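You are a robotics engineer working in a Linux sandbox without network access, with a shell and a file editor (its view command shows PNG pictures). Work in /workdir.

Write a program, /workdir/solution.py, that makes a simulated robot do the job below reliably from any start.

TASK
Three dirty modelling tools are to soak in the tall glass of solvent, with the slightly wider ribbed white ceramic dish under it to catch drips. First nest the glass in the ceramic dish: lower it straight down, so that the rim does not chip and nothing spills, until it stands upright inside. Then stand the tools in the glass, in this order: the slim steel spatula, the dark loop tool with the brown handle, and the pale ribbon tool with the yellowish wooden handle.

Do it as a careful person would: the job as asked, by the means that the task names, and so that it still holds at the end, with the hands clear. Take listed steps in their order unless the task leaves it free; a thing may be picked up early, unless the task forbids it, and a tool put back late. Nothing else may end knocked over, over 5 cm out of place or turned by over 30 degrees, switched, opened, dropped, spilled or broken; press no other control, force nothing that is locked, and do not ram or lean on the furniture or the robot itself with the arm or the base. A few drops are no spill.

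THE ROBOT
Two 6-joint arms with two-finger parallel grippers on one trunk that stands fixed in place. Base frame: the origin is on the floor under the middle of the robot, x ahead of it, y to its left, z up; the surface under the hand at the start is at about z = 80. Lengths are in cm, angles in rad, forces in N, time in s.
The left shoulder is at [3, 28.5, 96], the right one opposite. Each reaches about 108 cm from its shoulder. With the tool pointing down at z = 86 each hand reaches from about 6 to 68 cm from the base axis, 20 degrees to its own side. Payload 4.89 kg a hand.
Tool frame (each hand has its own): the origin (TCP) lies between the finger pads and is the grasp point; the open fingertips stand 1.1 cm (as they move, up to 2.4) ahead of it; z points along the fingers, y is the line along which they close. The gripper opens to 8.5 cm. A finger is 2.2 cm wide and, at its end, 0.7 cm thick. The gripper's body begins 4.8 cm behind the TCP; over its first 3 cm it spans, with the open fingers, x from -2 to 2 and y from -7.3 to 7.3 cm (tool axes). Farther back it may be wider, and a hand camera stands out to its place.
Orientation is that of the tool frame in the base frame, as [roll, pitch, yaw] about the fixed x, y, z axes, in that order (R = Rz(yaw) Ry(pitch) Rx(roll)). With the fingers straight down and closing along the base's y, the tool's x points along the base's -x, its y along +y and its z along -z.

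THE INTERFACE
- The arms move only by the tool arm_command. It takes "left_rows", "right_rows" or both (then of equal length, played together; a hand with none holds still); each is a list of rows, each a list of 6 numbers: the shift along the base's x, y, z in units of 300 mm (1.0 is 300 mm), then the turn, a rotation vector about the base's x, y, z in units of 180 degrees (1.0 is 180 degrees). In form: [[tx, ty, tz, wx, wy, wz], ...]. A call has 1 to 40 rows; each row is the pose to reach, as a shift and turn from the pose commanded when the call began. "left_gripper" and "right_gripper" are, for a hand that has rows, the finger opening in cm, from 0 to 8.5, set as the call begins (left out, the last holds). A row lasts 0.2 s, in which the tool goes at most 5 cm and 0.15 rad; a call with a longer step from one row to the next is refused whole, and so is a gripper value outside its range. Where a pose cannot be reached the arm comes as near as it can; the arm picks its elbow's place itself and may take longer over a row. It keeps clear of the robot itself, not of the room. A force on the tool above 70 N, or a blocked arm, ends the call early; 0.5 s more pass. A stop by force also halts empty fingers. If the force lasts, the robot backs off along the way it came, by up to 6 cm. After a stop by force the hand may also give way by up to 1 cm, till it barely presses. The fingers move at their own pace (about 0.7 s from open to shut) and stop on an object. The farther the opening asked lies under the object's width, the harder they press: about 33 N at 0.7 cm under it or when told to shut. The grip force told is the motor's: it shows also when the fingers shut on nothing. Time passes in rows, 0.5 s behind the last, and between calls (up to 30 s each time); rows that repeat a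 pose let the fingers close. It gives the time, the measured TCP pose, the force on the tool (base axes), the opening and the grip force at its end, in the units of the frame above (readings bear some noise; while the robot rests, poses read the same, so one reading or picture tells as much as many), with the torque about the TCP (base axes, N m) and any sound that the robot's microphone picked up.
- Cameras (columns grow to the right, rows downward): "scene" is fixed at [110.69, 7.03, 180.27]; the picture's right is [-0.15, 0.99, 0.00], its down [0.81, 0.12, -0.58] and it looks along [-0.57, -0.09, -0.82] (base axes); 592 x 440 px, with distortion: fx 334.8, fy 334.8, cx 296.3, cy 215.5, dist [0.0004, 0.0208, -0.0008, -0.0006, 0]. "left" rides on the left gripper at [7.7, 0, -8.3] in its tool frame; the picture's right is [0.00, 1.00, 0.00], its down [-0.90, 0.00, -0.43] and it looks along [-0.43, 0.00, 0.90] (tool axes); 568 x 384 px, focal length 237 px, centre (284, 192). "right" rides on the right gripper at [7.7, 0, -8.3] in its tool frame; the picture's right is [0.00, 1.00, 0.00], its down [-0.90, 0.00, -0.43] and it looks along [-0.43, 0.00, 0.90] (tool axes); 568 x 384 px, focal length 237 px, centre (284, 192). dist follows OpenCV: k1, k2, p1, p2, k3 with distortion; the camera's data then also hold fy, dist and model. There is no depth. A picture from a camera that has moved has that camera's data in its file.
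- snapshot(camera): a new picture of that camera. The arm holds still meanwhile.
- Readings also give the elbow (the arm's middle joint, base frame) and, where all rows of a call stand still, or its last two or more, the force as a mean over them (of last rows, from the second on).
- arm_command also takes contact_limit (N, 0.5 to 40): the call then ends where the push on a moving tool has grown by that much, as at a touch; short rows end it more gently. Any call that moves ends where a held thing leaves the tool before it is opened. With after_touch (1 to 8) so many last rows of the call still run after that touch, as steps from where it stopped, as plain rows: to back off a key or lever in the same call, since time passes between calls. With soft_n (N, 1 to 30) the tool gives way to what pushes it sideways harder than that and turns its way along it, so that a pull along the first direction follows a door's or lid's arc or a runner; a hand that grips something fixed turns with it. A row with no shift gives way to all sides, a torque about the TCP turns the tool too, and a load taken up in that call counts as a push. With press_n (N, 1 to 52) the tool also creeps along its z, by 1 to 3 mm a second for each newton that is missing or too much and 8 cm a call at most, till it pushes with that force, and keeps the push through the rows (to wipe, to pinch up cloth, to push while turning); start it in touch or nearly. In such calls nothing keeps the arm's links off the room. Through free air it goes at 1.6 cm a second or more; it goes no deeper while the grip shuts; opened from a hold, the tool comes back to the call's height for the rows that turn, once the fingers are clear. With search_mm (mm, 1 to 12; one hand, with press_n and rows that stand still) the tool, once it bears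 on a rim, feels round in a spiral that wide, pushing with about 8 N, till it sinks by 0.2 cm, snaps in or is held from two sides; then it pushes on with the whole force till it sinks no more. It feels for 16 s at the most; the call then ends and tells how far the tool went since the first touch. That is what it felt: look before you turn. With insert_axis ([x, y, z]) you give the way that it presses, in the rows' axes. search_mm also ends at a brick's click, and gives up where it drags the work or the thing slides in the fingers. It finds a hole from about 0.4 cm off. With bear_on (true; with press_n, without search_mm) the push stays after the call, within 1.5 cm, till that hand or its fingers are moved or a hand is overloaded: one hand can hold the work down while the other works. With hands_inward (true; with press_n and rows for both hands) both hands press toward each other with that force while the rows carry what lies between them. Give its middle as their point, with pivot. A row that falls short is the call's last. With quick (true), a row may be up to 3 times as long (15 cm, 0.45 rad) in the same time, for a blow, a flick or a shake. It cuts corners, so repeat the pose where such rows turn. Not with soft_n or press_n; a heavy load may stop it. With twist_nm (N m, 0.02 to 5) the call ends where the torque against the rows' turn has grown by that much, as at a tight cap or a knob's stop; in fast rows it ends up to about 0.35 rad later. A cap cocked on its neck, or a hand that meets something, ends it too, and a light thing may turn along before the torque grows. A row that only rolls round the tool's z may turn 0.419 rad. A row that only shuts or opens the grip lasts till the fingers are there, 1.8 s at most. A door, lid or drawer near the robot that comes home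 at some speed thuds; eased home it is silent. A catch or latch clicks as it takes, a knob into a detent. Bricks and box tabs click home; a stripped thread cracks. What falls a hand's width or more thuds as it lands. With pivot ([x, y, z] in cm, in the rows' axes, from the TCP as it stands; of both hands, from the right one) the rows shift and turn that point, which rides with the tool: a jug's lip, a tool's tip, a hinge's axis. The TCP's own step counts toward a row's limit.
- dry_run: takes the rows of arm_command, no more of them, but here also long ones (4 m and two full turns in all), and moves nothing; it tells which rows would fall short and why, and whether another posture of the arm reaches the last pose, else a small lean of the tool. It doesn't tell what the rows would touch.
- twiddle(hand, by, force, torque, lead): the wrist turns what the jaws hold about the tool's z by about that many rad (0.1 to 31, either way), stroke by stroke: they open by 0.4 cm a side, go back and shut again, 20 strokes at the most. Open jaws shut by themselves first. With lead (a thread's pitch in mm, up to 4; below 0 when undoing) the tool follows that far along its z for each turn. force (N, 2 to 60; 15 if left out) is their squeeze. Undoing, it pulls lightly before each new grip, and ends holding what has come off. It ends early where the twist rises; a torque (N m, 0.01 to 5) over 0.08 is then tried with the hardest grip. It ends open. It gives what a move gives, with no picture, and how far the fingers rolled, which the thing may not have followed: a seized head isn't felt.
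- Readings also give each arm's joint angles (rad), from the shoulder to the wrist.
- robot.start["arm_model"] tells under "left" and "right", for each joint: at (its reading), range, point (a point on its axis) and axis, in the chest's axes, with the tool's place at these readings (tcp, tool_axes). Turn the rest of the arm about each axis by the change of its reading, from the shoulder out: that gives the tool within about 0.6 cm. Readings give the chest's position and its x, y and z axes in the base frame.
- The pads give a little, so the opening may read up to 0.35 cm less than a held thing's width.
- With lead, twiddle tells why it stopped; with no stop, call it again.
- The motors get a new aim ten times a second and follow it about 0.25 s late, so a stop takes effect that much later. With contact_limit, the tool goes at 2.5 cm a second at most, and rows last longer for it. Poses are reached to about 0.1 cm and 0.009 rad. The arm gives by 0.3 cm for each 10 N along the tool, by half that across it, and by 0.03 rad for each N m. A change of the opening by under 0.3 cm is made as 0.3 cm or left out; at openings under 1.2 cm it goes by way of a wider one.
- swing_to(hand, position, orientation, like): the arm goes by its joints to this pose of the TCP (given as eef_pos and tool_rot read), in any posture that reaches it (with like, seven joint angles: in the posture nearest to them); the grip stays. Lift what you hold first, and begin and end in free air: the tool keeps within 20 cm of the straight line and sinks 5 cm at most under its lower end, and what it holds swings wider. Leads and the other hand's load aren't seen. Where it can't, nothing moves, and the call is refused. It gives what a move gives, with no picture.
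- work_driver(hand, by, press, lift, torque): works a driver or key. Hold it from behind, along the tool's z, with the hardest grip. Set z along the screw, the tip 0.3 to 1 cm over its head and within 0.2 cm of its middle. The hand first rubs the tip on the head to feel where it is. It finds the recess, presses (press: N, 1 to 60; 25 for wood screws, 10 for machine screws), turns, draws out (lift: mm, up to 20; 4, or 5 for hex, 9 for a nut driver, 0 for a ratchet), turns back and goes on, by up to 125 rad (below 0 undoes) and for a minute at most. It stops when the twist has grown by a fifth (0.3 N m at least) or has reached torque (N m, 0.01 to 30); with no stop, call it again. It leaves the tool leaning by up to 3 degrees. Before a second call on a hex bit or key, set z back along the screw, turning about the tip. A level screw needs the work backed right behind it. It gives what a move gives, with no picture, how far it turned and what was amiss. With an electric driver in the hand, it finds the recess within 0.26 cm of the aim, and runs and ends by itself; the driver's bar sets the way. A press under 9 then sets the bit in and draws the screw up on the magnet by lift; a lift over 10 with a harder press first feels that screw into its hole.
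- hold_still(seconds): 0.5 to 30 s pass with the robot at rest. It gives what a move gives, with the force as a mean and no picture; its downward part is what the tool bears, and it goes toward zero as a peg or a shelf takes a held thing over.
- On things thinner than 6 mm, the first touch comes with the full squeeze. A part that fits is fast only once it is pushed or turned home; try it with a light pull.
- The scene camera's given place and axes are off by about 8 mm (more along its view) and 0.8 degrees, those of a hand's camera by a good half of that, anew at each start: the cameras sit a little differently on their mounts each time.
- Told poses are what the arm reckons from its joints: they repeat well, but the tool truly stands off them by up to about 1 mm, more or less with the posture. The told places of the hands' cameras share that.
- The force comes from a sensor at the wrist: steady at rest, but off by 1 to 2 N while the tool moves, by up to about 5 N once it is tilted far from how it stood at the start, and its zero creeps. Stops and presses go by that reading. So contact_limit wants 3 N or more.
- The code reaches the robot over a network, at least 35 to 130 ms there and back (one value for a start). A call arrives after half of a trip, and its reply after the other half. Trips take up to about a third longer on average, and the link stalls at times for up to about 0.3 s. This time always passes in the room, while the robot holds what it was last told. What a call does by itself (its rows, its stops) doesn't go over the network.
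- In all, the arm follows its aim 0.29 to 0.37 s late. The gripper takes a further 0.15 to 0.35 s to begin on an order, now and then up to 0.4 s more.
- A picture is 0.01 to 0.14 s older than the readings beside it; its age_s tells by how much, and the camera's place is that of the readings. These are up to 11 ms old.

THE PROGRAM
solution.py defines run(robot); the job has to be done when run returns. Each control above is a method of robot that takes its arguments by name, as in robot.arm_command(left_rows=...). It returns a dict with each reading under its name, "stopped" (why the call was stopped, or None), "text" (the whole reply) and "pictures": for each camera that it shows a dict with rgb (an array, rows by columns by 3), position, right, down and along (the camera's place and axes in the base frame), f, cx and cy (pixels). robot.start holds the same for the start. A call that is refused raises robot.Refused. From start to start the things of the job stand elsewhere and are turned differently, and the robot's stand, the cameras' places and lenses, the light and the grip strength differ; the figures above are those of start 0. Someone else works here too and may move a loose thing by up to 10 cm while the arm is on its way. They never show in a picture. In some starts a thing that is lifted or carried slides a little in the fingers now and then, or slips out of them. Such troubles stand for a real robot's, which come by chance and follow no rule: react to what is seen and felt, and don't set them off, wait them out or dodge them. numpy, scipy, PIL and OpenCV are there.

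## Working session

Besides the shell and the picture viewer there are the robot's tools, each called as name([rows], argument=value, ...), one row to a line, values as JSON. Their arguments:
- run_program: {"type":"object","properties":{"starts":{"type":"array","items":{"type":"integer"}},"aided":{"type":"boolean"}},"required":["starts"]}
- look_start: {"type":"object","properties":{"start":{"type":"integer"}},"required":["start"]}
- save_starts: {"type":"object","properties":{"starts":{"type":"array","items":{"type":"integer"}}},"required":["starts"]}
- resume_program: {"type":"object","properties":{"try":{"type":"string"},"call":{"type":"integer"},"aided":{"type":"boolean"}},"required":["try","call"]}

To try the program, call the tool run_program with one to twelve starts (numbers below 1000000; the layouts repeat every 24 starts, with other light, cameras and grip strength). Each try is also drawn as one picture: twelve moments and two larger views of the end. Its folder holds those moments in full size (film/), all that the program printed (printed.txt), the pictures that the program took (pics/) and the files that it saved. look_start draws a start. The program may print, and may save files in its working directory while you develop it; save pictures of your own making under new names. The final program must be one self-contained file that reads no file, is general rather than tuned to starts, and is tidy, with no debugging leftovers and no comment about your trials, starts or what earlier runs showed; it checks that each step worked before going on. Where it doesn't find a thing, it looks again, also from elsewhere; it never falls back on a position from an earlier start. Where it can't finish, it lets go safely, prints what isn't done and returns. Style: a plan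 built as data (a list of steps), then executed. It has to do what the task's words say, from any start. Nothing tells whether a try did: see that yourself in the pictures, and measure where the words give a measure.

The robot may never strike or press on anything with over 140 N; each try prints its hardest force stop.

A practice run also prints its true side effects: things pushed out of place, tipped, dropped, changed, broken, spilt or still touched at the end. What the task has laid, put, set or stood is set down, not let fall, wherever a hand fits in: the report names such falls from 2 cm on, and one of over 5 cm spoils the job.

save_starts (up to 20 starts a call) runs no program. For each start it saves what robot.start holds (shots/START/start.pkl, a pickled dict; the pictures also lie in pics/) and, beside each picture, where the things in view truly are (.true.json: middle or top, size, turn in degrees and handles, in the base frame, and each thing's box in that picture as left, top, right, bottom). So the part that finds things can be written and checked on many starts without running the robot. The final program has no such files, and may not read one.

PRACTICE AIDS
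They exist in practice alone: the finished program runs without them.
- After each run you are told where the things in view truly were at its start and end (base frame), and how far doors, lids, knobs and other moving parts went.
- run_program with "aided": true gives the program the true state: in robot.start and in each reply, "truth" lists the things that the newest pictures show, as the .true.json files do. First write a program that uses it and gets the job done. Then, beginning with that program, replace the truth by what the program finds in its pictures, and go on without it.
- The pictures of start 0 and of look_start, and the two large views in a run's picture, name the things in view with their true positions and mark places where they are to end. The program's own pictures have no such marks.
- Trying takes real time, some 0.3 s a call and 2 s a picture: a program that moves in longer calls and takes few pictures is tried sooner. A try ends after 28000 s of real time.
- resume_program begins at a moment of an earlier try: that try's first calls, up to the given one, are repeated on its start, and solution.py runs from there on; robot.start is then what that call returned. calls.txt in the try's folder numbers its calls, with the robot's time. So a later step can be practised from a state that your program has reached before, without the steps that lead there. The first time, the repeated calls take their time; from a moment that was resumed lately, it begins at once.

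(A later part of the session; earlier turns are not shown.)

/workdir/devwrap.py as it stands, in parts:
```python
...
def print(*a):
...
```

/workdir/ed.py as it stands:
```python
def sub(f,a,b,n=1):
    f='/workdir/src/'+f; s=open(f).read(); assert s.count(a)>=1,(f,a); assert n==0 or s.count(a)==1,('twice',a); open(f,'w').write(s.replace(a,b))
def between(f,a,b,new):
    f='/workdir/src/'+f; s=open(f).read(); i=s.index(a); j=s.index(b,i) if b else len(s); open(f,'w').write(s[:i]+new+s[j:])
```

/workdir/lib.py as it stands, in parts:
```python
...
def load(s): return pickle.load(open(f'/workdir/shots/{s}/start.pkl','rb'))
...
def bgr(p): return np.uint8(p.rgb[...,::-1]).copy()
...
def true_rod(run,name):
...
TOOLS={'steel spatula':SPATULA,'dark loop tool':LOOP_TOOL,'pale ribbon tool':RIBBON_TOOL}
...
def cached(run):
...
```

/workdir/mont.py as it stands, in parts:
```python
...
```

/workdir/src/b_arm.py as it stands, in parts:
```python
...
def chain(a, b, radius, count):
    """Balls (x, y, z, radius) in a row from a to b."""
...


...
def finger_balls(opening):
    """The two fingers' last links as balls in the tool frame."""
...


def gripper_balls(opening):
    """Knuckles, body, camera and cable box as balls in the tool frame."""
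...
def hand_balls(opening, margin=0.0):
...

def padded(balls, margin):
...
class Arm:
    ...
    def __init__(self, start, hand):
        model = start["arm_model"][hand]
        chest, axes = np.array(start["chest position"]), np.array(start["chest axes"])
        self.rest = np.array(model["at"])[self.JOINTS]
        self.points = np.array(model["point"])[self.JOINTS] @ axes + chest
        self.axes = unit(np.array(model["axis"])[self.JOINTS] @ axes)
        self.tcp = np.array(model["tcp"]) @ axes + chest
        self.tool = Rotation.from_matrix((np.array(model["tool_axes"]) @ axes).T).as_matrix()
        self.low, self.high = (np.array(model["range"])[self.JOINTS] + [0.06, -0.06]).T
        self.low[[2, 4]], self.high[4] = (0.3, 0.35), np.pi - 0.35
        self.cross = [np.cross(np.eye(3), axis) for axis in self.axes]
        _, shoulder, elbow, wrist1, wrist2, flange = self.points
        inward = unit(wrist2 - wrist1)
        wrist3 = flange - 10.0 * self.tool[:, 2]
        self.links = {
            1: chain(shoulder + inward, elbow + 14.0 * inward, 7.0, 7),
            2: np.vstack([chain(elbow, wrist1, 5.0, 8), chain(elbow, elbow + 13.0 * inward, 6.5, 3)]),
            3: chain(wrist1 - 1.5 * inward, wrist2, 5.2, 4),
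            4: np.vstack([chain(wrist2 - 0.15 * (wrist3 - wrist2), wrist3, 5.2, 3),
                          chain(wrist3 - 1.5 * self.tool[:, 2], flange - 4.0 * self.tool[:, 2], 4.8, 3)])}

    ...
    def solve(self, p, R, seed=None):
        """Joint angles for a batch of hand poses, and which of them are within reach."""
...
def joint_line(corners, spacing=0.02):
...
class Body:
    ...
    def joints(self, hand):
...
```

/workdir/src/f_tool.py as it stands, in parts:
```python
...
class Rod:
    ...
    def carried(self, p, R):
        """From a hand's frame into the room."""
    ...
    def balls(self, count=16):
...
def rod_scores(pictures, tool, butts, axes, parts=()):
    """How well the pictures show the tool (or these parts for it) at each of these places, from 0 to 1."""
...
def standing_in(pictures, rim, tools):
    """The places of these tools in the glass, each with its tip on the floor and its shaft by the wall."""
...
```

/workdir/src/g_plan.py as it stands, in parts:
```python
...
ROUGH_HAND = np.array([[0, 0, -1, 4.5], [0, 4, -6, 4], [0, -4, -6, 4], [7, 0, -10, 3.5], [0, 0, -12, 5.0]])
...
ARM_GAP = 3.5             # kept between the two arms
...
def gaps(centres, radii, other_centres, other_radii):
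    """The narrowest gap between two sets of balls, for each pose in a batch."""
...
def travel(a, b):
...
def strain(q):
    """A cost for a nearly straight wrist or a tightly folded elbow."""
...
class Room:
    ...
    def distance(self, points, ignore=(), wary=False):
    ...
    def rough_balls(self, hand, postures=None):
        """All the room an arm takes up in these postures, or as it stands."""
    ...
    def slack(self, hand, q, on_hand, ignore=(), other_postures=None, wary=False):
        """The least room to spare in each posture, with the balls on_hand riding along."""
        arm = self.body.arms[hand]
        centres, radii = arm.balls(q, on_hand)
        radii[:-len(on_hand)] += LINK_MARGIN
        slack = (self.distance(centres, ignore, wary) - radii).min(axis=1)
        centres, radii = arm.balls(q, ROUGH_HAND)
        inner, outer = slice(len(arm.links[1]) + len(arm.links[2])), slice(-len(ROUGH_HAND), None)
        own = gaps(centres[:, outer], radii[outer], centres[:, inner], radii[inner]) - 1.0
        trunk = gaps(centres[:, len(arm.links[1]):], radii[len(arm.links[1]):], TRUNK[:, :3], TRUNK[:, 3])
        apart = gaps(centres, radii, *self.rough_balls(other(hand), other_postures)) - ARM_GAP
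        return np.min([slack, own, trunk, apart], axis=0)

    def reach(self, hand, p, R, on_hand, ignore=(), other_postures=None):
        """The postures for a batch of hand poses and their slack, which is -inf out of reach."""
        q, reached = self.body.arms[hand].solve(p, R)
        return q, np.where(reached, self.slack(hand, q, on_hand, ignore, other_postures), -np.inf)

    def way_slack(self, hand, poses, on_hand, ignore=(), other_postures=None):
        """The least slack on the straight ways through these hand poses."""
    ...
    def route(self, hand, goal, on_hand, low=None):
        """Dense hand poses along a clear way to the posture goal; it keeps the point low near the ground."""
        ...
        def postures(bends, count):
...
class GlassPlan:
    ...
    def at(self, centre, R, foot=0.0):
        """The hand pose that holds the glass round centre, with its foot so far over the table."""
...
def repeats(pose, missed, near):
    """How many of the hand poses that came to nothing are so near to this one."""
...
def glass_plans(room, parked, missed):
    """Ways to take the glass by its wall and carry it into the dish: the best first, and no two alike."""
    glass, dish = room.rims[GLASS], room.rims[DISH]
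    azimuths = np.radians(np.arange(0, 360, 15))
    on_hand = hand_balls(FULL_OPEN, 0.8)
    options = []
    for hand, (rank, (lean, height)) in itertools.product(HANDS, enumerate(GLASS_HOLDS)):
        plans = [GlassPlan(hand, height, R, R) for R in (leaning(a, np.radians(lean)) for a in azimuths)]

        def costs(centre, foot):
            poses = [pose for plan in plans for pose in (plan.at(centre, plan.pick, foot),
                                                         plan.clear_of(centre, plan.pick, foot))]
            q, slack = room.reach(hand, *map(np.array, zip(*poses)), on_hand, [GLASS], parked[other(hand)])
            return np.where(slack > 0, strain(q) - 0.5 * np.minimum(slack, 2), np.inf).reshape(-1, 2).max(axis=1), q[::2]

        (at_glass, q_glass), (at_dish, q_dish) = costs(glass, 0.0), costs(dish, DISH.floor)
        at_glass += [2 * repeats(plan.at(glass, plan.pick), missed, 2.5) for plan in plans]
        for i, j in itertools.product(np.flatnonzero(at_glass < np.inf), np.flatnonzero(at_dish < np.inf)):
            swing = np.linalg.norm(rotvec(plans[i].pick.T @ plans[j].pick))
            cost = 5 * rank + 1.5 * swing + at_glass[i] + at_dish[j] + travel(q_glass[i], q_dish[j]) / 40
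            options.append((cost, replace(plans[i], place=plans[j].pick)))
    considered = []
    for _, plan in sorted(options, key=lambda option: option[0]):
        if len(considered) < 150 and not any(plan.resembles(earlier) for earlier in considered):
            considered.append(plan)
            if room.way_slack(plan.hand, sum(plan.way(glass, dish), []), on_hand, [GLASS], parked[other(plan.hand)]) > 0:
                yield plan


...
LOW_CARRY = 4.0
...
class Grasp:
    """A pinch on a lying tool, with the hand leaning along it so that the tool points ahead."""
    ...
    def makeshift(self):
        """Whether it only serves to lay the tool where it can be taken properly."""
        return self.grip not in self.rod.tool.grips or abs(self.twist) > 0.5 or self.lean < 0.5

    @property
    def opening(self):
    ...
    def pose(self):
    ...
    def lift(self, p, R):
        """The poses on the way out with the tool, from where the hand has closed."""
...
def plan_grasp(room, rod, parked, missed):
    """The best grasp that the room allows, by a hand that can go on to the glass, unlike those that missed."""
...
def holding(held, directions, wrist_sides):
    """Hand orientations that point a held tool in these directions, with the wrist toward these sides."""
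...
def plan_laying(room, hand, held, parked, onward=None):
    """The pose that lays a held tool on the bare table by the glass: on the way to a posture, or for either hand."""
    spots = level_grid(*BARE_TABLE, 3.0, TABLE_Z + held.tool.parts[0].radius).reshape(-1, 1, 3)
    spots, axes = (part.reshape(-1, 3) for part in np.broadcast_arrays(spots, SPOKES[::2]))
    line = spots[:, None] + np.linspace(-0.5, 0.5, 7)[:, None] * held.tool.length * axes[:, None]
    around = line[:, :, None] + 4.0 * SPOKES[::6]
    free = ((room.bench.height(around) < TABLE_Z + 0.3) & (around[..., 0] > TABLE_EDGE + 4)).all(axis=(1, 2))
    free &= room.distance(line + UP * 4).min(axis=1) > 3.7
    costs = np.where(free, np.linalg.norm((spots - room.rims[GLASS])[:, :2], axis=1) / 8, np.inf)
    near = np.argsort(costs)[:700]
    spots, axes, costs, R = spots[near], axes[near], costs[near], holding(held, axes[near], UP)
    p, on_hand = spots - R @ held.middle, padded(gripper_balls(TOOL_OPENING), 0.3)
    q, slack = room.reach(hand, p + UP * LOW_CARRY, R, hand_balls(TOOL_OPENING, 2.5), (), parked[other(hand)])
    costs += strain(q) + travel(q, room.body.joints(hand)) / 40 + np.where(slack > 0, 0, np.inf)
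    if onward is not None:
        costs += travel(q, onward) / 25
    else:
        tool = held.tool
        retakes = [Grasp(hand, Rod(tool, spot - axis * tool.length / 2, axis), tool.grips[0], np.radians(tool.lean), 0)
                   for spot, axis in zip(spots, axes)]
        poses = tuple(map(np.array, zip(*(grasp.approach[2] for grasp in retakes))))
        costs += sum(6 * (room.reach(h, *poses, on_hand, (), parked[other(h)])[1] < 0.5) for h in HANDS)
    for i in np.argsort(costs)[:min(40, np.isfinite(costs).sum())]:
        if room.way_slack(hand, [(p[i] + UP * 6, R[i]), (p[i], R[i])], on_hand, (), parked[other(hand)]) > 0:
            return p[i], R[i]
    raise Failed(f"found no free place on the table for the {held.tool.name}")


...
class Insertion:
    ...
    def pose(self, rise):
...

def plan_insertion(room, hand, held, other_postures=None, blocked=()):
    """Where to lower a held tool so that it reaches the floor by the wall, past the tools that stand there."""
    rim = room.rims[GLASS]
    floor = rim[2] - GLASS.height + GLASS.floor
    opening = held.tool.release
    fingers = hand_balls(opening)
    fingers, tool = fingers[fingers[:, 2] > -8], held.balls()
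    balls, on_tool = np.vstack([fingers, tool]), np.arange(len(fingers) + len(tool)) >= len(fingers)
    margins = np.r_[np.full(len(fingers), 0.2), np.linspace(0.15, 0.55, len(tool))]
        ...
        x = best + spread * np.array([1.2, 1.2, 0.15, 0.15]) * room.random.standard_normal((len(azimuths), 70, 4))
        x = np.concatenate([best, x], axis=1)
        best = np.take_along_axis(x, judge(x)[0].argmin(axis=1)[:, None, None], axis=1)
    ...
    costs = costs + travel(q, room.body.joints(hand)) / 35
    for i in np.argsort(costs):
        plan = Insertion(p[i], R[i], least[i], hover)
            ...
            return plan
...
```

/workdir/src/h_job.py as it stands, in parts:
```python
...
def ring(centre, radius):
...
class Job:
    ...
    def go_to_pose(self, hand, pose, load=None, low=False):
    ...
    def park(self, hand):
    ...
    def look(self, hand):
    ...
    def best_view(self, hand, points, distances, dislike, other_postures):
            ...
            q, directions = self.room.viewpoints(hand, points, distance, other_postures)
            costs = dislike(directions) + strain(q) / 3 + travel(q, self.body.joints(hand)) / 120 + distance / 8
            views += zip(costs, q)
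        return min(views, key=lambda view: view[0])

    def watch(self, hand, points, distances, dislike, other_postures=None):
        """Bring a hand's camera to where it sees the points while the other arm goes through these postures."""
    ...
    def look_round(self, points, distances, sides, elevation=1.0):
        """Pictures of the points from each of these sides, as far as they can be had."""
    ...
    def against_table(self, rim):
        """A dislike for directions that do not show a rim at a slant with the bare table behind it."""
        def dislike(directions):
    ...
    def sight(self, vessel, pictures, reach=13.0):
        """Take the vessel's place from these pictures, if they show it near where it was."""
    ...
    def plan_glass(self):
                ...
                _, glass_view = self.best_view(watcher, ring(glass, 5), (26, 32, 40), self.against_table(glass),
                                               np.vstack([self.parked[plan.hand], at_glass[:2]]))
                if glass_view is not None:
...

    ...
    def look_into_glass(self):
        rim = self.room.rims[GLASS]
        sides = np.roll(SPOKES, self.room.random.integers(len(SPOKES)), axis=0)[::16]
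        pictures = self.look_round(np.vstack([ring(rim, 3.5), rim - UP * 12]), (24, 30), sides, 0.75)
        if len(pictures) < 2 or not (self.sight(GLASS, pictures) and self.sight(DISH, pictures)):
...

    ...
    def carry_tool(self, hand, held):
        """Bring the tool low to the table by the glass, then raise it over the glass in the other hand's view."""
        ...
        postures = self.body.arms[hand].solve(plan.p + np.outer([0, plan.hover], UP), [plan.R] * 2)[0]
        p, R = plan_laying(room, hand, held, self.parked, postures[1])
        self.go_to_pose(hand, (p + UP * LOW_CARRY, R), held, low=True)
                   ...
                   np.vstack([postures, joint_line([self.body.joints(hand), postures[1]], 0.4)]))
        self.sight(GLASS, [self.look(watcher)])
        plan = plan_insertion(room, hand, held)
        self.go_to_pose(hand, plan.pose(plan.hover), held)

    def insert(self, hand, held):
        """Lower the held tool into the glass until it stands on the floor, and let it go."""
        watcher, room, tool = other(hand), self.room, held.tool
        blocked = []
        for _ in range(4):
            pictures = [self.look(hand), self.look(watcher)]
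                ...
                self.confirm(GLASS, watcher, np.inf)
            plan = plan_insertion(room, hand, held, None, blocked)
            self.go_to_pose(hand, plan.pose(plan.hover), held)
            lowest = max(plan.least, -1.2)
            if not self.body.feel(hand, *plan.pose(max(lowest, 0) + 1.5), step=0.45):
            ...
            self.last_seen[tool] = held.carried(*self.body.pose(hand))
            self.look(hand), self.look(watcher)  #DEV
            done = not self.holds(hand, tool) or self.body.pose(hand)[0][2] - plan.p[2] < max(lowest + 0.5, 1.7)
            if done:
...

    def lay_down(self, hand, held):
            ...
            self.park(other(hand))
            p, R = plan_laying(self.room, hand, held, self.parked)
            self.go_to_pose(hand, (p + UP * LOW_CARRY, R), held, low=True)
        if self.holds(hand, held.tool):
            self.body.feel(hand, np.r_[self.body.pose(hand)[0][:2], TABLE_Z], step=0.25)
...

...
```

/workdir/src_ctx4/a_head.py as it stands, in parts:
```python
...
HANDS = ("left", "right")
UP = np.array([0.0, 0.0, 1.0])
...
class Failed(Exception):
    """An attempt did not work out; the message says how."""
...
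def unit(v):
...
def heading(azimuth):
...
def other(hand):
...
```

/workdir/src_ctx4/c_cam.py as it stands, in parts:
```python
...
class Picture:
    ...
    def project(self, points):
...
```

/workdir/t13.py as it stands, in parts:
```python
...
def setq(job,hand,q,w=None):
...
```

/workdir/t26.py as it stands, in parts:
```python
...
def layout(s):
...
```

```bash
cd /workdir && python - <<'E'
from ed import *
sub('g_plan.py','''        at_glass += [2 * repeats(plan.at(glass, plan.pick), missed, 2.5) for plan in plans]
''','''        at_glass += travel(q_glass, parked[hand]) / 40
        at_glass += [2 * repeats(plan.at(glass, plan.pick), missed, 2.5) for plan in plans]
''')
sub('h_job.py','''np.vstack([self.parked[plan.hand], at_glass[:2]]))''','''joint_line([self.parked[plan.hand], *at_glass[:2]], 0.3))''')
E
export OMP_NUM_THREADS=1 OPENBLAS_NUM_THREADS=1; (python t26.py 0 > o1.txt 2>&1 & python t26.py 1 > o2.txt 2>&1; wait); cat o1.txt o2.txt | cut -c1-190 | grep -v "^{"
```

```text
0 [25.8, -6.1] [38.0, 6.3] right 7.0 [135, 135] 2s w1 h w2 park 2s
2 [40.9, -9.6] [28.2, -19.2] right 7.0 [135, 135] 2s w1 h w2 park 2s
4 [24.8, -22.3] [23.2, 5.1] right 7.0 [165, 165] 2s w1 h w2 park 2s
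6 [26.5, -5.3] [26.6, 7.0] right 7.0 [165, 165] 2s w1 h w2 park 4s
8 [25.5, -37.0] [26.0, 5.2] right 7.0 [165, 165] 2s w1 h w2 park 4s
10 [41.8, -26.1] [28.7, 16.6] right 7.0 [165, 165] 2s w1 h w2 park 4s
12 [44.9, -7.5] [30.5, 24.2] right 7.0 [119, 165] 2s w1 h w2 park 2s
14 [31.7, -3.1] [27.2, 22.7] left 7.0 [-150, -150] 2s w1 h w2 park 4s
16 [40.4, -26.5] [35.4, 3.2] right 7.0 [135, 135] 2s w1 h w2 park 2s
18 [33.8, -11.7] [44.6, 0.1] right 7.0 [119, 119] 2s w1 h w2 park 2s
20 [38.6, -15.2] [39.5, 10.4] right 7.0 [119, 119] 2s w1 h w2 park 2s
22 [36.8, -40.1] [26.8, 0.1] right 7.0 [150, 150] 2s w1 h w2 park 2s
1 [29.1, -20.2] [27.1, 18.5] right 7.0 [165, 165] 2s w1 h w2 park 2s
3 [27.4, -32.5] [26.4, 11.7] right 7.0 [165, 165] 2s w1 h w2 park 4s
5 [30.9, -30.6] [31.8, 2.5] right 7.0 [150, 150] 2s w1 h w2 park 2s
7 [31.1, -26.0] [33.5, -3.6] right 7.0 [150, 150] 2s w1 h w2 park 2s
9 [40.1, -35.8] [34.6, -1.8] right 7.0 [150, 150] 2s w1 h w2 park 2s
11 [26.8, -8.7] [44.3, -10.1] right 7.0 [135, 135] 2s w1 h w2 park 2s
13 [36.3, -14.3] [35.4, 10.3] right 7.0 [150, 150] 2s w1 h w2 park 2s
15 [39.0, -7.9] [39.7, 19.6] right 7.0 [135, 135] 2s w1 h w2 park 2s
17 [43.1, -18.3] [24.0, 24.8] left 10.0 [-135, -135] 2s w1 h w2 park 5s
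19 [40.2, -33.3] [22.9, -17.1] right 7.0 [150, 150] 2s w1 h w2 park 2s
21 [41.1, -32.9] [30.2, 3.1] right 7.0 [150, 150] 2s w1 h w2 park 2s
23 [28.5, -0.3] [30.5, 29.6] left 7.0 [-150, -150] 2s w1 h w2 park 4s
```

```bash
cd /workdir && cat > t27.py <<'E'
from t26 import *
job,T=layout(19); room=job.room; g,d=T['tall glass']['centre'],T['spirit dish']['centre']
room.rims[GLASS]=np.array([*d[:2],95.7]); room.rims[DISH]=np.array([*d[:2],84.6])
held=Rod(LOOP_TOOL,np.array([-1.16,0,0.84]),unit([4.27,0,10.24]))
R=holding(held,heading(0),UP); p=np.array([40,0,80.42])-R@held.middle
for m,b in ((0.3,gripper_balls(2.7)),(0,finger_balls(2.7))):
    c=p+b[:,:3]@R.T; s=c[:,2]-b[:,3]-80; print(np.degrees(np.arccos(-R[2,2])),s.min(),b[s.argmin()])
for h in HANDS:
    try: print(h,plan_laying(room,h,held,job.parked))
    except Failed as e: print(e)
E
python t27.py
```

```text
67.3642449381014 0.13222764526202013 [-4.2 -0.7 -9.6  1.5]
67.3642449381014 0.03505354123014115 [-0.5  -1.95  1.73  0.65]
found no free place on the table for the dark loop tool
found no free place on the table for the dark loop tool
```

```bash
cd /workdir && python - <<'E'
from ed import *
sub('g_plan.py','''        if room.way_slack(hand, [(p[i] + UP * 6, R[i]), (p[i], R[i])], on_hand, (), parked[other(hand)]) > 0:
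            return p[i], R[i]
    raise Failed(f"found no free place on the table for the {held.tool.name}")
''','''        if room.way_slack(hand, [(p[i] + UP * 6, R[i]), (p[i] + UP, R[i])], on_hand, (), parked[other(hand)]) > 0:
            return p[i] + UP * LOW_CARRY, R[i]
    return None
''')
sub('g_plan.py','''    """The pose that lays a held tool on the bare table by the glass: on the way to a posture, or for either hand."""
''','''    """The pose, if any, that holds a tool just over the bare table: on the way to a posture, or for either hand."""
''')
between('h_job.py','        p, R = plan_laying(room, hand, held, self.parked, postures[1])','        self.sight(GLASS, [self.look(watcher)])','''        if halt := plan_laying(room, hand, held, self.parked, postures[1]):
            self.go_to_pose(hand, halt, held, low=True)
        rim, side = room.rims[GLASS], plan.R[:, 1]
        backdrop = self.against_table(rim + UP * 8)
        with contextlib.suppress(Failed):
            self.watch(watcher, np.vstack([ring(rim, 3), rim + UP * 14]), (24, 29, 36),
                       lambda directions: backdrop(directions) - 3 * np.abs(directions @ side),
                       np.vstack([postures, joint_line([self.body.joints(hand), postures[1]], 0.4)]))
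''')
sub('h_job.py','''            p, R = plan_laying(self.room, hand, held, self.parked)
            self.go_to_pose(hand, (p + UP * LOW_CARRY, R), held, low=True)
''','''            if place := plan_laying(self.room, hand, held, self.parked):
                self.go_to_pose(hand, place, held, low=True)
''')
sub('h_job.py','''            self.look(hand), self.look(watcher)  #DEV
''','')
E
cat t18.py; grep -h "standing_in\|stands " runs/016_start*/log.txt | cut -c1-260
```

```text
from lib import *
import sys,time
for run in sys.argv[1:]:
    P,b=cached(run)
    sets=[]
    for i,p in enumerate(P):
        if p.tag.split('/')[-1] in('check_standing','check_nested','stands'):
            if sets and sets[-1][-1]==i-1 and len(sets[-1])<3: sets[-1].append(i)
            else: sets.append([i])
    for ix in sets:
        T={}
        for p in P[:ix[-1]+1]: T.update(p.truth)
        rim=np.array(T['tall glass']['centre'])+UP*7.4; t=time.time(); pics=[P[i] for i in ix]
        present=[t for n,t in TOOLS.items() if np.linalg.norm(np.array(T[n]['centre'][:2])-rim[:2])<3]
        F=standing_in(pics,rim,present); o=['%s %.2f err %.1f'%(k.name[:5],r.score,np.linalg.norm(r.middle-T[k.name]['centre'])) for k,r in F.items()]
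        nxt=[t for t in TOOLS.values() if t not in present][:1]
        if nxt: F=standing_in(pics,rim,present+nxt); o+=['|| ABSENT',nxt[0].name[:5]]+['%s %.2f'%(k.name[:5],r.score) for k,r in F.items()]
        print(run[5:],ix,' '.join(o))
  330  492    standing_in  -> (Rod(steel  butt [24.35 21.87 97.82] tip [25.95 23.3  81.97] 0.85)) 
  330  492   stands ['steel spatula'] -> True TRUE [25.2, 22.4, 90.1] yaw 25.0 tilt 82 z [82.2, 98.1]
  492  734    standing_in  -> (Rod(dark l butt [29.42 23.34 93.03] tip [27.84 23.37 82.04] 0.94), Rod(steel  butt [24.24 21.99 98.23] tip [25.72 22.33 82.3 ] 0.86)) 
  492  734   stands ['dark loop tool'] -> True TRUE [28.5, 23.3, 87.7] yaw 177.0 tilt 84 z [82.0, 93.4]
  671  970    standing_in  -> (Rod(pale r butt [26.75 25.49 97.29] tip [26.41 21.81 81.83] 0.87), Rod(dark l butt [29.5  23.51 92.98] tip [27.71 23.42 82.02] 0.92), Rod(steel  butt [24.31 21.93 98.44] tip [25.38 23.07 82.51] 0.84)) 
  671  970   stands ['pale ribbon tool'] -> True TRUE [26.8, 23.4, 89.7] yaw -84.0 tilt 77 z [81.9, 97.6]
  677  974 PRINT Done: the glass stands in the dish with the three tools in it.
  319  487    standing_in  -> (Rod(steel  butt [ 20.01 -16.18  97.87] tip [ 21.97 -17.02  82.01] 0.79)) 
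  319  487   stands ['steel spatula'] -> True TRUE [21.3, -16.6, 90.1] yaw 169.0 tilt 80 z [82.2, 98.0]
  545  824    standing_in  -> (Rod(dark l butt [ 20.58 -17.83  93.27] tip [ 22.38 -16.36  82.41] 0.61), Rod(steel  butt [ 20.12 -16.26  97.92] tip [ 22.49 -16.52  82.1 ] 0.75)) 
  545  824   stands ['dark loop tool'] -> True TRUE [22.0, -17.4, 87.6] yaw 9.0 tilt 76 z [82.0, 93.2]
```

```bash
cd /workdir && cat > t18.py <<'E'
from lib import *
import sys,time
for run in sys.argv[1:]:
    P,b=cached(run)
    sets=[]
    for i,p in enumerate(P):
        if p.tag.split('/')[-1] in('look_into_glass',):
            if sets and sets[-1][-1]==i-1 and len(sets[-1])<3: sets[-1].append(i)
            else: sets.append([i])
    for ix in sets:
        T={}
        for p in P[:ix[-1]+1]: T.update(p.truth)
        pics=[P[i] for i in ix]
        if 'tall glass' not in T: continue
        rim=np.array(T['tall glass']['centre'])+UP*7.4
        present=[t for n,t in TOOLS.items() if n in T and np.linalg.norm(np.array(T[n]['centre'][:2])-rim[:2])<3]
        each=lambda r: np.array([rod_scores([p],r.tool,r.butt[None],r.axis[None],r.tool.standing_parts)[0] for p in pics])
        F=standing_in(pics,rim,present); o=['%s %.2f %s'%(k.name[:5],r.score,each(r)) for k,r in F.items()]
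        nxt=[t for t in TOOLS.values() if t not in present][:1]
        if nxt: F=standing_in(pics,rim,present+nxt); o+=['|| ABSENT',nxt[0].name[:5]]+['%s %.2f %s'%(k.name[:5],r.score,each(r)) for k,r in [min(F.items(),key=lambda x:x[1].score)]]
        print(run[5:],ix[0],' '.join(o))
E
python t18.py runs/016_start14 runs/016_start19 runs/016_start4
```

```text
016_start14 40 || ABSENT steel steel 0.41 [0.62 0.21 0.38]
016_start14 53 steel 0.85 [0.97 0.81 0.72] || ABSENT dark  dark  0.57 [0.56 0.51 0.38]
016_start14 69 dark  0.93 [0.93 0.89 0.97] steel 0.86 [0.68 0.86 0.92] || ABSENT pale  pale  0.72 [0.55 0.68 0.84]
016_start14 82 pale  0.85 [0.72 0.87 0.9 ] dark  0.92 [0.9  0.92 0.92] steel 0.84 [0.78 0.84 0.84]
016_start19 40 || ABSENT steel steel 0.47 [0.24 0.63 0.49]
016_start19 53 steel 0.73 [0.7  0.78 0.7 ] || ABSENT dark  dark  0.57 [0.6  0.48 0.61]
016_start19 71 dark  0.60 [0.74 0.75 0.31] steel 0.73 [0.81 0.87 0.5 ] || ABSENT pale  steel 0.48 [0.31 0.48 0.64]
016_start4 40 || ABSENT steel steel 0.46 [0.53 0.52 0.28]
```

```bash
cd /workdir && cat > t28.py <<'E'
from lib import *
import sys
rows=[]
for run,i0,tools in (('runs/016_start14',69,[SPATULA,LOOP_TOOL,RIBBON_TOOL]),('runs/016_start14',82,[SPATULA,LOOP_TOOL,RIBBON_TOOL]),('runs/016_start19',71,[SPATULA,LOOP_TOOL,RIBBON_TOOL])):
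    P,b=cached(run); T={}
    for p in P[:i0+3]: T.update(p.truth)
    rim=np.array(T['tall glass']['centre'])+UP*7.4; pics=P[i0:i0+3]
    F=standing_in(pics,rim,tools); ims=[]
    for p in pics:
        c=p.project(rim-UP*3); im=cv2.resize(cv2.getRectSubPix(bgr(p),(130,130),tuple(map(float,c))),None,fx=3.2,fy=3.2,interpolation=cv2.INTER_CUBIC)
        for (k,r),col in zip(F.items(),((0,255,0),(255,0,255),(255,255,0))):
            for u in p.project(r.at(np.array([0,3.5,7.]))): cv2.circle(im,tuple(np.int32((u-c+65)*3.2)),2,col,-1)
        ims.append(im)
    rows.append(np.hstack(ims)); print([(k.name[:5],round(r.score,2)) for k,r in F.items()])
cv2.imwrite('v/a.png',np.vstack(rows))
E
python t28.py
```

```text
[('pale ', 0.72), ('dark ', 0.93), ('steel', 0.86)]
[('pale ', 0.85), ('dark ', 0.92), ('steel', 0.84)]
[('pale ', 0.58), ('dark ', 0.55), ('steel', 0.48)]
```

View /workdir/v/a.png

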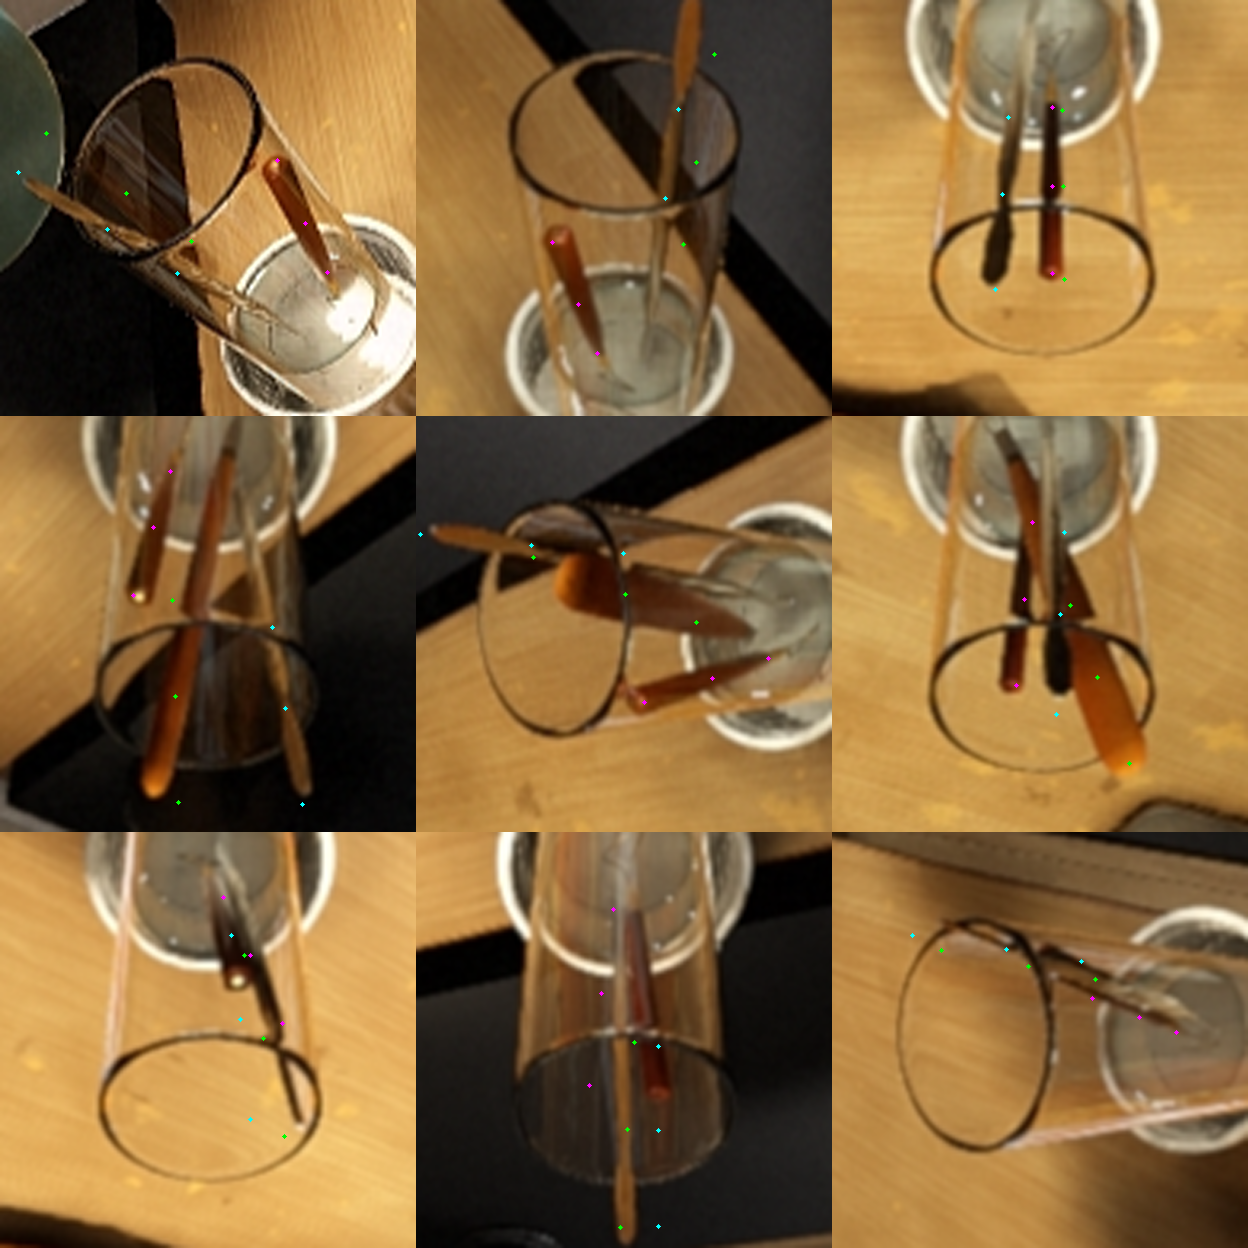

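```bash
cd /workdir && python - <<'E'
from ed import *
sub('h_job.py','''axis=0)[::16]
        pictures = self.look_round(np.vstack([ring(rim, 3.5), rim - UP * 12])''','''axis=0)[::10]
        pictures = self.look_round(np.vstack([ring(rim, 3.5), rim - UP * 12])''')
E
cat > t29.py <<'E'
from t26 import *
for s in range(int(sys.argv[1]),24,2):
    job,T=layout(s); room=job.room; d=T['spirit dish']['centre']; run='start%d'%s
    room.rims[GLASS]=np.array([*d[:2],95.7]); room.rims[DISH]=np.array([*d[:2],84.6]); print(s,d[:2],end=' ')
    def go(hand,goal,load=None,low=False):
        oh=hand_balls(job.body.opening(hand),2.0)
        if load is not None: oh=np.vstack([oh,padded(load.balls(),2.2)])
        try: room.route(hand,goal,oh,load.middle if low else None)
        except Failed: print('NOWAY',hand,end=' '); raise
        setq(job,hand,goal); print('.',end='')
    job.go=go; job.look=lambda h:None; job.sight=lambda *a:True
    for name,tool in TOOLS.items():
        for h in HANDS: setq(job,h,job.parked[h],8.5)
        rod=Rod(tool,*true_rod(run,name))
        try:
            g=plan_grasp(room,rod,job.parked,[]); h=g.hand; arm=job.body.arms[h]; print('|',h[0],g.grip,int(np.degrees(g.lean)+.5),end=' ')
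            held=g.held(*g.pose); setq(job,h,arm.solve(*g.lift(*g.pose)[-1])[0][0],0.6)
            job.carry_tool(h,held)
            if travel(job.body.joints(other(h)),job.parked[other(h)])<1: print('NOWATCH',end=' ')
            plan=plan_insertion(room,h,held); print('%.1f'%plan.least,end=' ')
            r=held.carried(*plan.pose(0)); room.standing[tool]=replace(r,butt=r.butt-room.rims[GLASS])
            setq(job,h,job.body.joints(h),1.3); job.go(h,job.parked[h]); job.go(other(h),job.parked[other(h)])
        except Failed as e: print('FAILED',e,end=' ')
    print(flush=True)
E
export OMP_NUM_THREADS=1 OPENBLAS_NUM_THREADS=1; (python t29.py 0 > o1.txt 2>&1 & python t29.py 1 > o2.txt 2>&1; wait); cat o1.txt o2.txt | cut -c1-250
```

```text
0 [38.0, 6.3] | r 5.0 53 ...0.5 ..| l 1.4 66 ...FAILED found no way to lower the dark loop tool into the glass | l 2.0 53 ...-1.5 ..
2 [28.2, -19.2] | r 5.0 53 ...0.5 ..| l 1.4 66 ...1.2 ..| l 2.0 53 ...0.2 ..
4 [23.2, 5.1] | r 5.0 53 ...0.5 ..| l 1.4 66 ...1.1 ..| l 2.0 53 ...-1.0 ..
6 [26.6, 7.0] | r 5.0 53 ...0.5 ..| l 1.4 66 ...1.1 ..| l 2.0 53 ...-1.0 ..
8 [26.0, 5.2] | r 5.0 53 ...0.5 ..| l 1.4 66 ..FAILED found no way to lower the dark loop tool into the glass | l 2.0 53 ...-1.5 ..
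10 [28.7, 16.6] | r 5.0 53 ...0.5 ..| l 1.4 66 ...1.1 ..| l 2.0 53 ...-1.5 ..
12 [30.5, 24.2] | r 5.0 53 ...0.5 ..| l 1.4 66 ...1.3 ..| l 2.0 53 ...-1.5 ..
14 [27.2, 22.7] | l 5.0 53 ...0.4 ..| l 1.4 66 ...1.2 ..| l 2.0 53 ...-1.5 ..
16 [35.4, 3.2] | r 5.0 53 ...0.5 ..| l 1.4 66 ...1.4 ..| l 2.0 53 ...-1.5 ..
18 [44.6, 0.1] | r 5.0 53 ...0.5 ..| l 1.4 66 ...1.3 ..| l 2.0 53 ...-1.5 ..
20 [39.5, 10.4] | r 5.0 53 ...0.5 ..| l 1.4 66 ...1.2 ..| l 2.0 53 ...-1.5 ..
22 [26.8, 0.1] | r 5.0 53 ...0.5 ..| l 1.4 66 ...1.4 ..| l 2.0 53 ...-1.5 ..
1 [27.1, 18.5] | r 5.0 53 ...0.5 ..| l 1.4 66 ...1.4 ..| l 2.0 53 ...-1.5 ..
3 [26.4, 11.7] | r 5.0 53 ...0.5 ..| l 1.4 66 ...1.1 ..| l 2.0 53 ...-1.5 ..
5 [31.8, 2.5] | r 5.0 53 ...0.5 ..| l 1.4 66 ...1.4 ..| l 2.0 53 ...-1.5 ..
7 [33.5, -3.6] | r 5.0 53 ...0.5 ..| l 1.4 66 ..FAILED found no way to lower the dark loop tool into the glass | l 2.0 53 ...-1.5 ..
9 [34.6, -1.8] | r 5.0 53 ...0.5 ..| l 1.4 66 ...FAILED found no way to lower the dark loop tool into the glass | l 2.0 53 ...-1.5 ..
11 [44.3, -10.1] | r 5.0 53 ...0.5 ..| l 1.4 66 ...1.4 ..| l 2.0 53 ...-1.5 ..
13 [35.4, 10.3] | r 5.0 53 ...0.5 ..| l 1.4 66 ...1.4 ..| l 2.0 53 ...-1.5 ..
15 [39.7, 19.6] | r 5.0 53 ...0.5 ..| l 1.4 66 ...1.4 ..| l 2.0 53 ...-1.5 ..
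17 [24.0, 24.8] | l 5.0 53 ...0.5 ..| l 1.4 45 ...2.5 ..| l 2.0 53 ...-1.5 ..
19 [22.9, -17.1] | r 5.0 53 ...0.5 ..| l 1.4 66 ...1.2 ..| l 2.0 53 ...-0.0 ..
21 [30.2, 3.1] | r 5.0 53 ...0.5 ..| l 1.4 66 ...1.4 ..| l 2.0 53 ...-1.5 ..
23 [30.5, 29.6] | r 5.0 53 ...0.5 ..| l 1.4 60 ...1.6 ..| l 2.0 53 ...0.3 ..
```

```bash
cd /workdir && grep -n "\[::10\]" src/h_job.py && cat > t30.py <<'E'
from t26 import *
s=int(sys.argv[1]); job,T=layout(s); room=job.room; d=T['spirit dish']['centre']; run='start%d'%s
room.rims[GLASS]=np.array([*d[:2],95.7]); room.rims[DISH]=np.array([*d[:2],84.6])
job.go=lambda hand,goal,load=None,low=False:setq(job,hand,goal); job.look=lambda h:None; job.sight=lambda *a:True
src=open('src/g_plan.py').read(); src=src[src.index('def plan_insertion'):].replace('    for i in np.argsort(costs):','''    if VERBOSE: print(np.round(costs).astype(int),np.round(slack,1),np.round(least,1),np.round([room.way_slack(hand,[(p[i]+UP*hover,R[i]),(p[i]+UP*max(least[i],0),R[i])],on_hand,list(room.rims),other_postures) for i in range(24)],1),sep='\\n',end='\\n\\n')
    for i in np.argsort(costs):''')
import lib; lib.VERBOSE=False; exec(src,lib.__dict__)
for name,tool in list(TOOLS.items())[:2]:
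    for h in HANDS: setq(job,h,job.parked[h],8.5)
    g=plan_grasp(room,Rod(tool,*true_rod(run,name)),job.parked,[]); h=g.hand; arm=job.body.arms[h]
    held=g.held(*g.pose); setq(job,h,arm.solve(*g.lift(*g.pose)[-1])[0][0],0.6); lib.VERBOSE=tool is LOOP_TOOL
    job.carry_tool(h,held); plan=lib.plan_insertion(room,h,held)
    r=held.carried(*plan.pose(0)); room.standing[tool]=replace(r,butt=r.butt-room.rims[GLASS])
E
python t30.py 8
```

```text
296:        sides = np.roll(SPOKES, self.room.random.integers(len(SPOKES)), axis=0)[::10]
[10  9 10 12 11  9  8  7  7  7  8 11 11 12 11  9  9 17  8  8  8  8  8  9]
[ 7.5  7.5  7.5  7.5  7.5  7.5  7.5  7.5  7.5  7.5  7.5  7.5  7.5  7.5  6.7  6.8  7.1  7.2  7.5  7.5  7.5 -inf  7.5  7.5]
[1.3 1.3 1.4 1.2 1.  1.1 1.1 1.2 1.1 1.1 1.1 1.2 1.1 1.1 1.4 1.3 1.3 4.5 1.2 1.2 1.2 1.2 1.2 1.3]
[ 7.5  7.5  7.5  7.5  7.5  7.5  7.5  7.5  7.5  7.5  7.5  7.5  7.5  7.5  6.7  6.8  7.1  7.2  7.5  7.5  7.5 -inf  7.5  7.5]

[ 9  8 10 11  9  9  7  6  6  6  7  8 10 11 10  8  9  8  8  7  7  7  7 17]
[-0.1  0.7  0.8  0.8  0.2  0.3  0.7  0.8  0.7  0.3 -0.6 -0.8 -0.9 -0.3 -3.  -5.  -6.1 -5.5 -3.3 -2.  -1.1 -inf -0.7  2.5]
[1.3 1.3 1.4 1.4 1.2 1.4 1.2 1.1 1.1 1.1 1.1 1.1 1.2 1.1 1.4 1.3 1.3 1.4 1.2 1.2 1.2 1.2 1.2 4.6]
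[-2.9 -1.7 -0.7  0.1 -0.6 -0.5 -0.1 -0.  -0.1 -1.2 -2.4 -3.1 -3.8 -3.6 -3.9 -5.  -6.9 -8.7 -8.  -5.8 -3.5 -inf -3.8  0.3]

[ 7  7  8  9  8  7  6  5  5  6  7  7  9 10  9  8  8  8  7  7  7  7  6  7]
[ 0.1  0.7  0.7  0.5  0.1  0.6  0.7  0.7  0.8  0.2 -0.3 -0.8 -0.7 -1.  -3.  -5.1 -5.9 -5.5 -3.3 -2.  -1.1 -inf -0.7 -0.3]
[1.3 1.3 1.4 1.1 1.3 1.1 1.1 1.2 1.1 1.1 1.3 1.1 1.1 1.5 1.4 1.3 1.3 1.3 1.3 1.2 1.2 1.2 1.2 1.3]
[-2.8 -1.6 -0.9 -0.5 -0.7 -0.2 -0.1 -0.1  0.  -1.2 -2.1 -3.2 -3.6 -4.3 -4.  -5.1 -6.9 -8.7 -8.  -5.8 -3.5 -inf -3.8 -3.4]
```

```bash
cd /workdir && python - <<'E'
from ed import *
sub('g_plan.py','''        apart = gaps(centres, radii, *self.rough_balls(other(hand), other_postures)) - ARM_GAP
        return np.min([slack, own, trunk, apart], axis=0)
''','''        apart = gaps(centres, radii, *self.rough_balls(other(hand), other_postures)) - ARM_GAP
        return np.min([slack, own, trunk, apart], axis=0)

    def crowding(self, hand, q, other_postures):
        """A cost for postures that leave the other arm little room to change its plans."""
        apart = gaps(*self.body.arms[hand].balls(q, ROUGH_HAND), *self.rough_balls(other(hand), other_postures))
        return 0.6 * np.maximum(ARM_GAP + 5 - apart, 0)
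''')
sub('h_job.py','''            costs = dislike(directions) + strain(q) / 3 + travel(q, self.body.joints(hand)) / 120 + distance / 8
            views += zip(costs, q)
''','''            costs = dislike(directions) + strain(q) / 3 + travel(q, self.body.joints(hand)) / 120 + distance / 8
            views += zip(costs + self.room.crowding(hand, q, other_postures), q)
''')
sub('h_job.py','''        plan = plan_insertion(room, hand, held)
        self.go_to_pose(hand, plan.pose(plan.hover), held)

''','''        self.hover(hand, held)

    def hover(self, hand, held, blocked=()):
        """Take the held tool to the top of its way into the glass; the other arm makes room if need be."""
        try:
            plan = plan_insertion(self.room, hand, held, None, blocked)
        except Failed:
            self.park(other(hand))
            plan = plan_insertion(self.room, hand, held, None, blocked)
        self.go_to_pose(hand, plan.pose(plan.hover), held)
        return plan

''')
sub('h_job.py','''            plan = plan_insertion(room, hand, held, None, blocked)
            self.go_to_pose(hand, plan.pose(plan.hover), held)
''','''            plan = self.hover(hand, held, blocked)
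''')
sub('h_job.py','''        watcher, room, tool = other(hand), self.room, held.tool
        blocked = []
''','''        watcher, tool, blocked = other(hand), held.tool, []
''')
E
cat > t31.py <<'E'
from t26 import *
for s in (17,23):
    job,T=layout(s); room=job.room; d=T['spirit dish']['centre']; run='start%d'%s
    room.rims[GLASS]=np.array([*d[:2],95.7]); room.rims[DISH]=np.array([*d[:2],84.6])
    room.standing[SPATULA]=Rod(SPATULA,np.array([2.5,0,2.3]),-UP)
    rod=Rod(LOOP_TOOL,*true_rod(run,'dark loop tool')); print(rod.butt)
    for lean in (66,60,53,45):
        for tw in (0,14,-14):
            g=Grasp('left',rod,1.4,np.radians(lean),np.radians(tw)); p,R=map(np.array,zip(*g.approach)); arm=job.body.arms['left']
            q,ok=arm.solve(p,R); c,r=arm.balls(q,gripper_balls(2.7)); dd=room.distance(c)-r
            print(lean,tw,ok,room.reach('left',p,R,padded(gripper_balls(2.7),.3),(),job.parked['right'])[1],dd.min(axis=1),dd.argmin(axis=1),c[2,dd[2].argmin()])
E
python t31.py; export OMP_NUM_THREADS=1 OPENBLAS_NUM_THREADS=1; (python t29.py 0 > o1.txt 2>&1 & python t29.py 1 > o2.txt 2>&1; wait); cat o1.txt o2.txt | cut -c1-250 | grep "FAIL\|NO\|Error"
```

```text
[90.28 14.94 87.  ]
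66 0 [ True  True  True] [-0.66 -2.18 -2.62] [ 0.84 -0.68 -1.12] [2 2 2] [ 19.35  28.43 103.52]
66 14 [ True  True  True] [-0.29 -1.9  -2.38] [ 1.21 -0.4  -0.88] [2 2 2] [ 18.78  27.98 103.69]
66 -14 [ True  True  True] [-1.51 -2.53 -2.87] [-0.01 -1.03 -1.37] [2 2 2] [ 19.65  28.6  103.3 ]
60 0 [ True  True  True] [-0.26 -1.6  -2.  ] [ 1.24 -0.1  -0.5 ] [2 2 2] [ 18.76  28.17 104.05]
60 14 [ True  True  True] [ 0.33 -1.18 -1.63] [ 1.83  0.32 -0.13] [2 2 2] [ 18.15  27.76 104.29]
60 -14 [ True  True  True] [-1.34 -2.24 -2.56] [ 0.16 -0.74 -1.06] [2 2 2] [ 19.25  28.36 103.57]
53 0 [ True  True  True] [ 0.07 -1.11 -1.48] [1.57 0.39 0.02] [2 2 2] [ 18.15  27.86 104.44]
53 14 [ True  True  True] [ 0.85 -0.54 -0.97] [2.35 0.96 0.53] [2 2 2] [ 17.47  27.49 104.77]
53 -14 [ True  True  True] [-1.18 -1.98 -2.26] [ 0.32 -0.48 -0.76] [2 2 2] [ 18.78  28.04 103.8 ]
45 0 [ True  True  True] [ 0.27 -0.76 -1.09] [1.77 0.74 0.41] [2 2 2] [ 17.54  27.48 104.66]
45 14 [ True  True  True] [ 1.2  -0.07 -0.45] [2.7  1.43 1.05] [2 2 2] [ 16.82  27.17 105.06]
45 -14 [ True  True  True] [-1.07 -1.76 -2.02] [ 0.43 -0.26 -0.52] [2 2 2] [ 18.25  27.65 103.93]
[90.28 25.04 87.  ]
66 0 [ True  True  True] [1.76 0.78 0.42] [3.26 2.28 1.63] [ 2  2 39] [85.58 34.81 89.63]
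66 14 [ True  True  True] [2.25 1.04 0.48] [3.75 2.54 1.63] [ 2  2 38] [84.18 34.04 89.63]
66 -14 [ True  True  True] [ 0.17  0.03 -0.19] [1.67 1.53 1.31] [2 2 2] [ 20.98  30.34 103.66]
60 0 [ True  True  True] [2.21 1.39 1.06] [3.71 2.89 2.56] [2 2 2] [ 20.1   29.9  104.58]
60 14 [ True  True  True] [3.02 1.89 1.5 ] [4.52 3.39 2.9 ] [ 2  2 39] [83.22 32.99 90.9 ]
60 -14 [ True  True  True] [0.58 0.43 0.22] [2.08 1.93 1.72] [2 2 2] [ 20.62  30.05 103.9 ]
53 0 [ True  True  True] [2.68 1.99 1.68] [4.18 3.49 3.18] [2 2 2] [ 19.55  29.51 104.9 ]
53 14 [ True  True  True] [3.73 2.7  2.33] [5.23 4.2  3.4 ] [ 2  2 46] [90.77 27.79 91.45]
53 -14 [ True  True  True] [1.02 0.89 0.7 ] [2.52 2.39 2.2 ] [2 2 2] [ 20.18  29.68 104.13]
45 0 [ True  True  True] [3.12 2.53 2.26] [4.62 4.03 3.76] [2 2 2] [ 18.98  29.05 105.1 ]
45 14 [ True  True  True] [4.31 3.38 3.04] [5.81 4.88 3.82] [ 2  2 46] [91.1  27.33 91.87]
45 -14 [ True  True  True] [1.5  1.38 1.21] [3.   2.88 2.71] [2 2 2] [ 19.67  29.22 104.3 ]
```

```bash
cd /workdir && python - <<'E'
from ed import *
sub('b_arm.py','''chain(shoulder + inward, elbow + 14.0 * inward, 7.0, 7),''','''chain(shoulder + inward, elbow + 14.0 * inward, np.r_[7.0, np.full(7, 6.0), 7.0], 9),''')
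sub('g_plan.py','''        return self.grip not in self.rod.tool.grips or abs(self.twist) > 0.5 or self.lean < 0.5
''','''        tool = self.rod.tool
        return self.grip not in tool.grips or abs(self.twist) > 0.5 or np.degrees(self.lean) < tool.lean - 15
''')
E
sed -i 's/for s in range(int(sys.argv\[1\]),24,2):/for s in (range(int(sys.argv[1]),24,2) if len(sys.argv)==2 else map(int,sys.argv[1:])):/' t29.py; python t29.py 17 23 8; cat mk.sh; sh mk.sh; python -c "import ast;ast.parse(open('solution.py').read())"; grep -n "_trace(" devwrap.py | cut -c1-150
```

```text
17 [24.0, 24.8] | l 5.0 53 ...0.5 ..| l 1.4 45 ...2.7 ..| l 2.0 53 ...-1.5 ..
23 [30.5, 29.6] | r 5.0 53 ...0.5 ..| l 1.4 66 ...1.2 ..| l 2.0 53 ...-0.8 ..
8 [26.0, 5.2] | r 5.0 53 ...0.5 ..| l 1.4 66 ...1.2 ..| l 2.0 53 ...-1.5 ..
cat src/*.py devwrap.py > solution.py
22:def _trace(owner, name, show=True):
34:_trace(Job, 'plan_glass')
35:for _n in ('plan_grasp', 'plan_insertion', 'fit_rod', 'lying_candidates'): _trace(globals(), _n, _n != 'lying_candidates' and (_n != 'fit_rod' or (
37:    if hasattr(Job, _n): _trace(Job, _n, _n in ('pick_up', 'insert', 'carry_tool', 'lay_down'))
38:_trace(Job, 'examine', lambda a: ('guess', _fmt(a[1]), _tr(a[1].tool.name)))
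39:_trace(globals(), 'plan_laying')
40:_trace(globals(), 'fit_rim', lambda a: [np.round(rim_score(p, a[1], a[2]), 2) for p in a[0]] if len(a) > 3 else ''); _trace(Job, 'held_rim'); _trac
41:_trace(Job, 'sight', lambda a: (a[0].room.rims[a[1]], _tr('tall glass' if a[1] is GLASS else 'spirit dish')))
42:_trace(Job, 'stands', lambda a: _tr(a[1].name)); _trace(globals(), 'standing_in')
43:_trace(Body, 'feel', lambda a: (a[0].pose(a[1])[0] - a[2], a[0].now[a[1] + '_ft_force'], a[0].opening(a[1])))
44:_trace(Body, 'grip')
```

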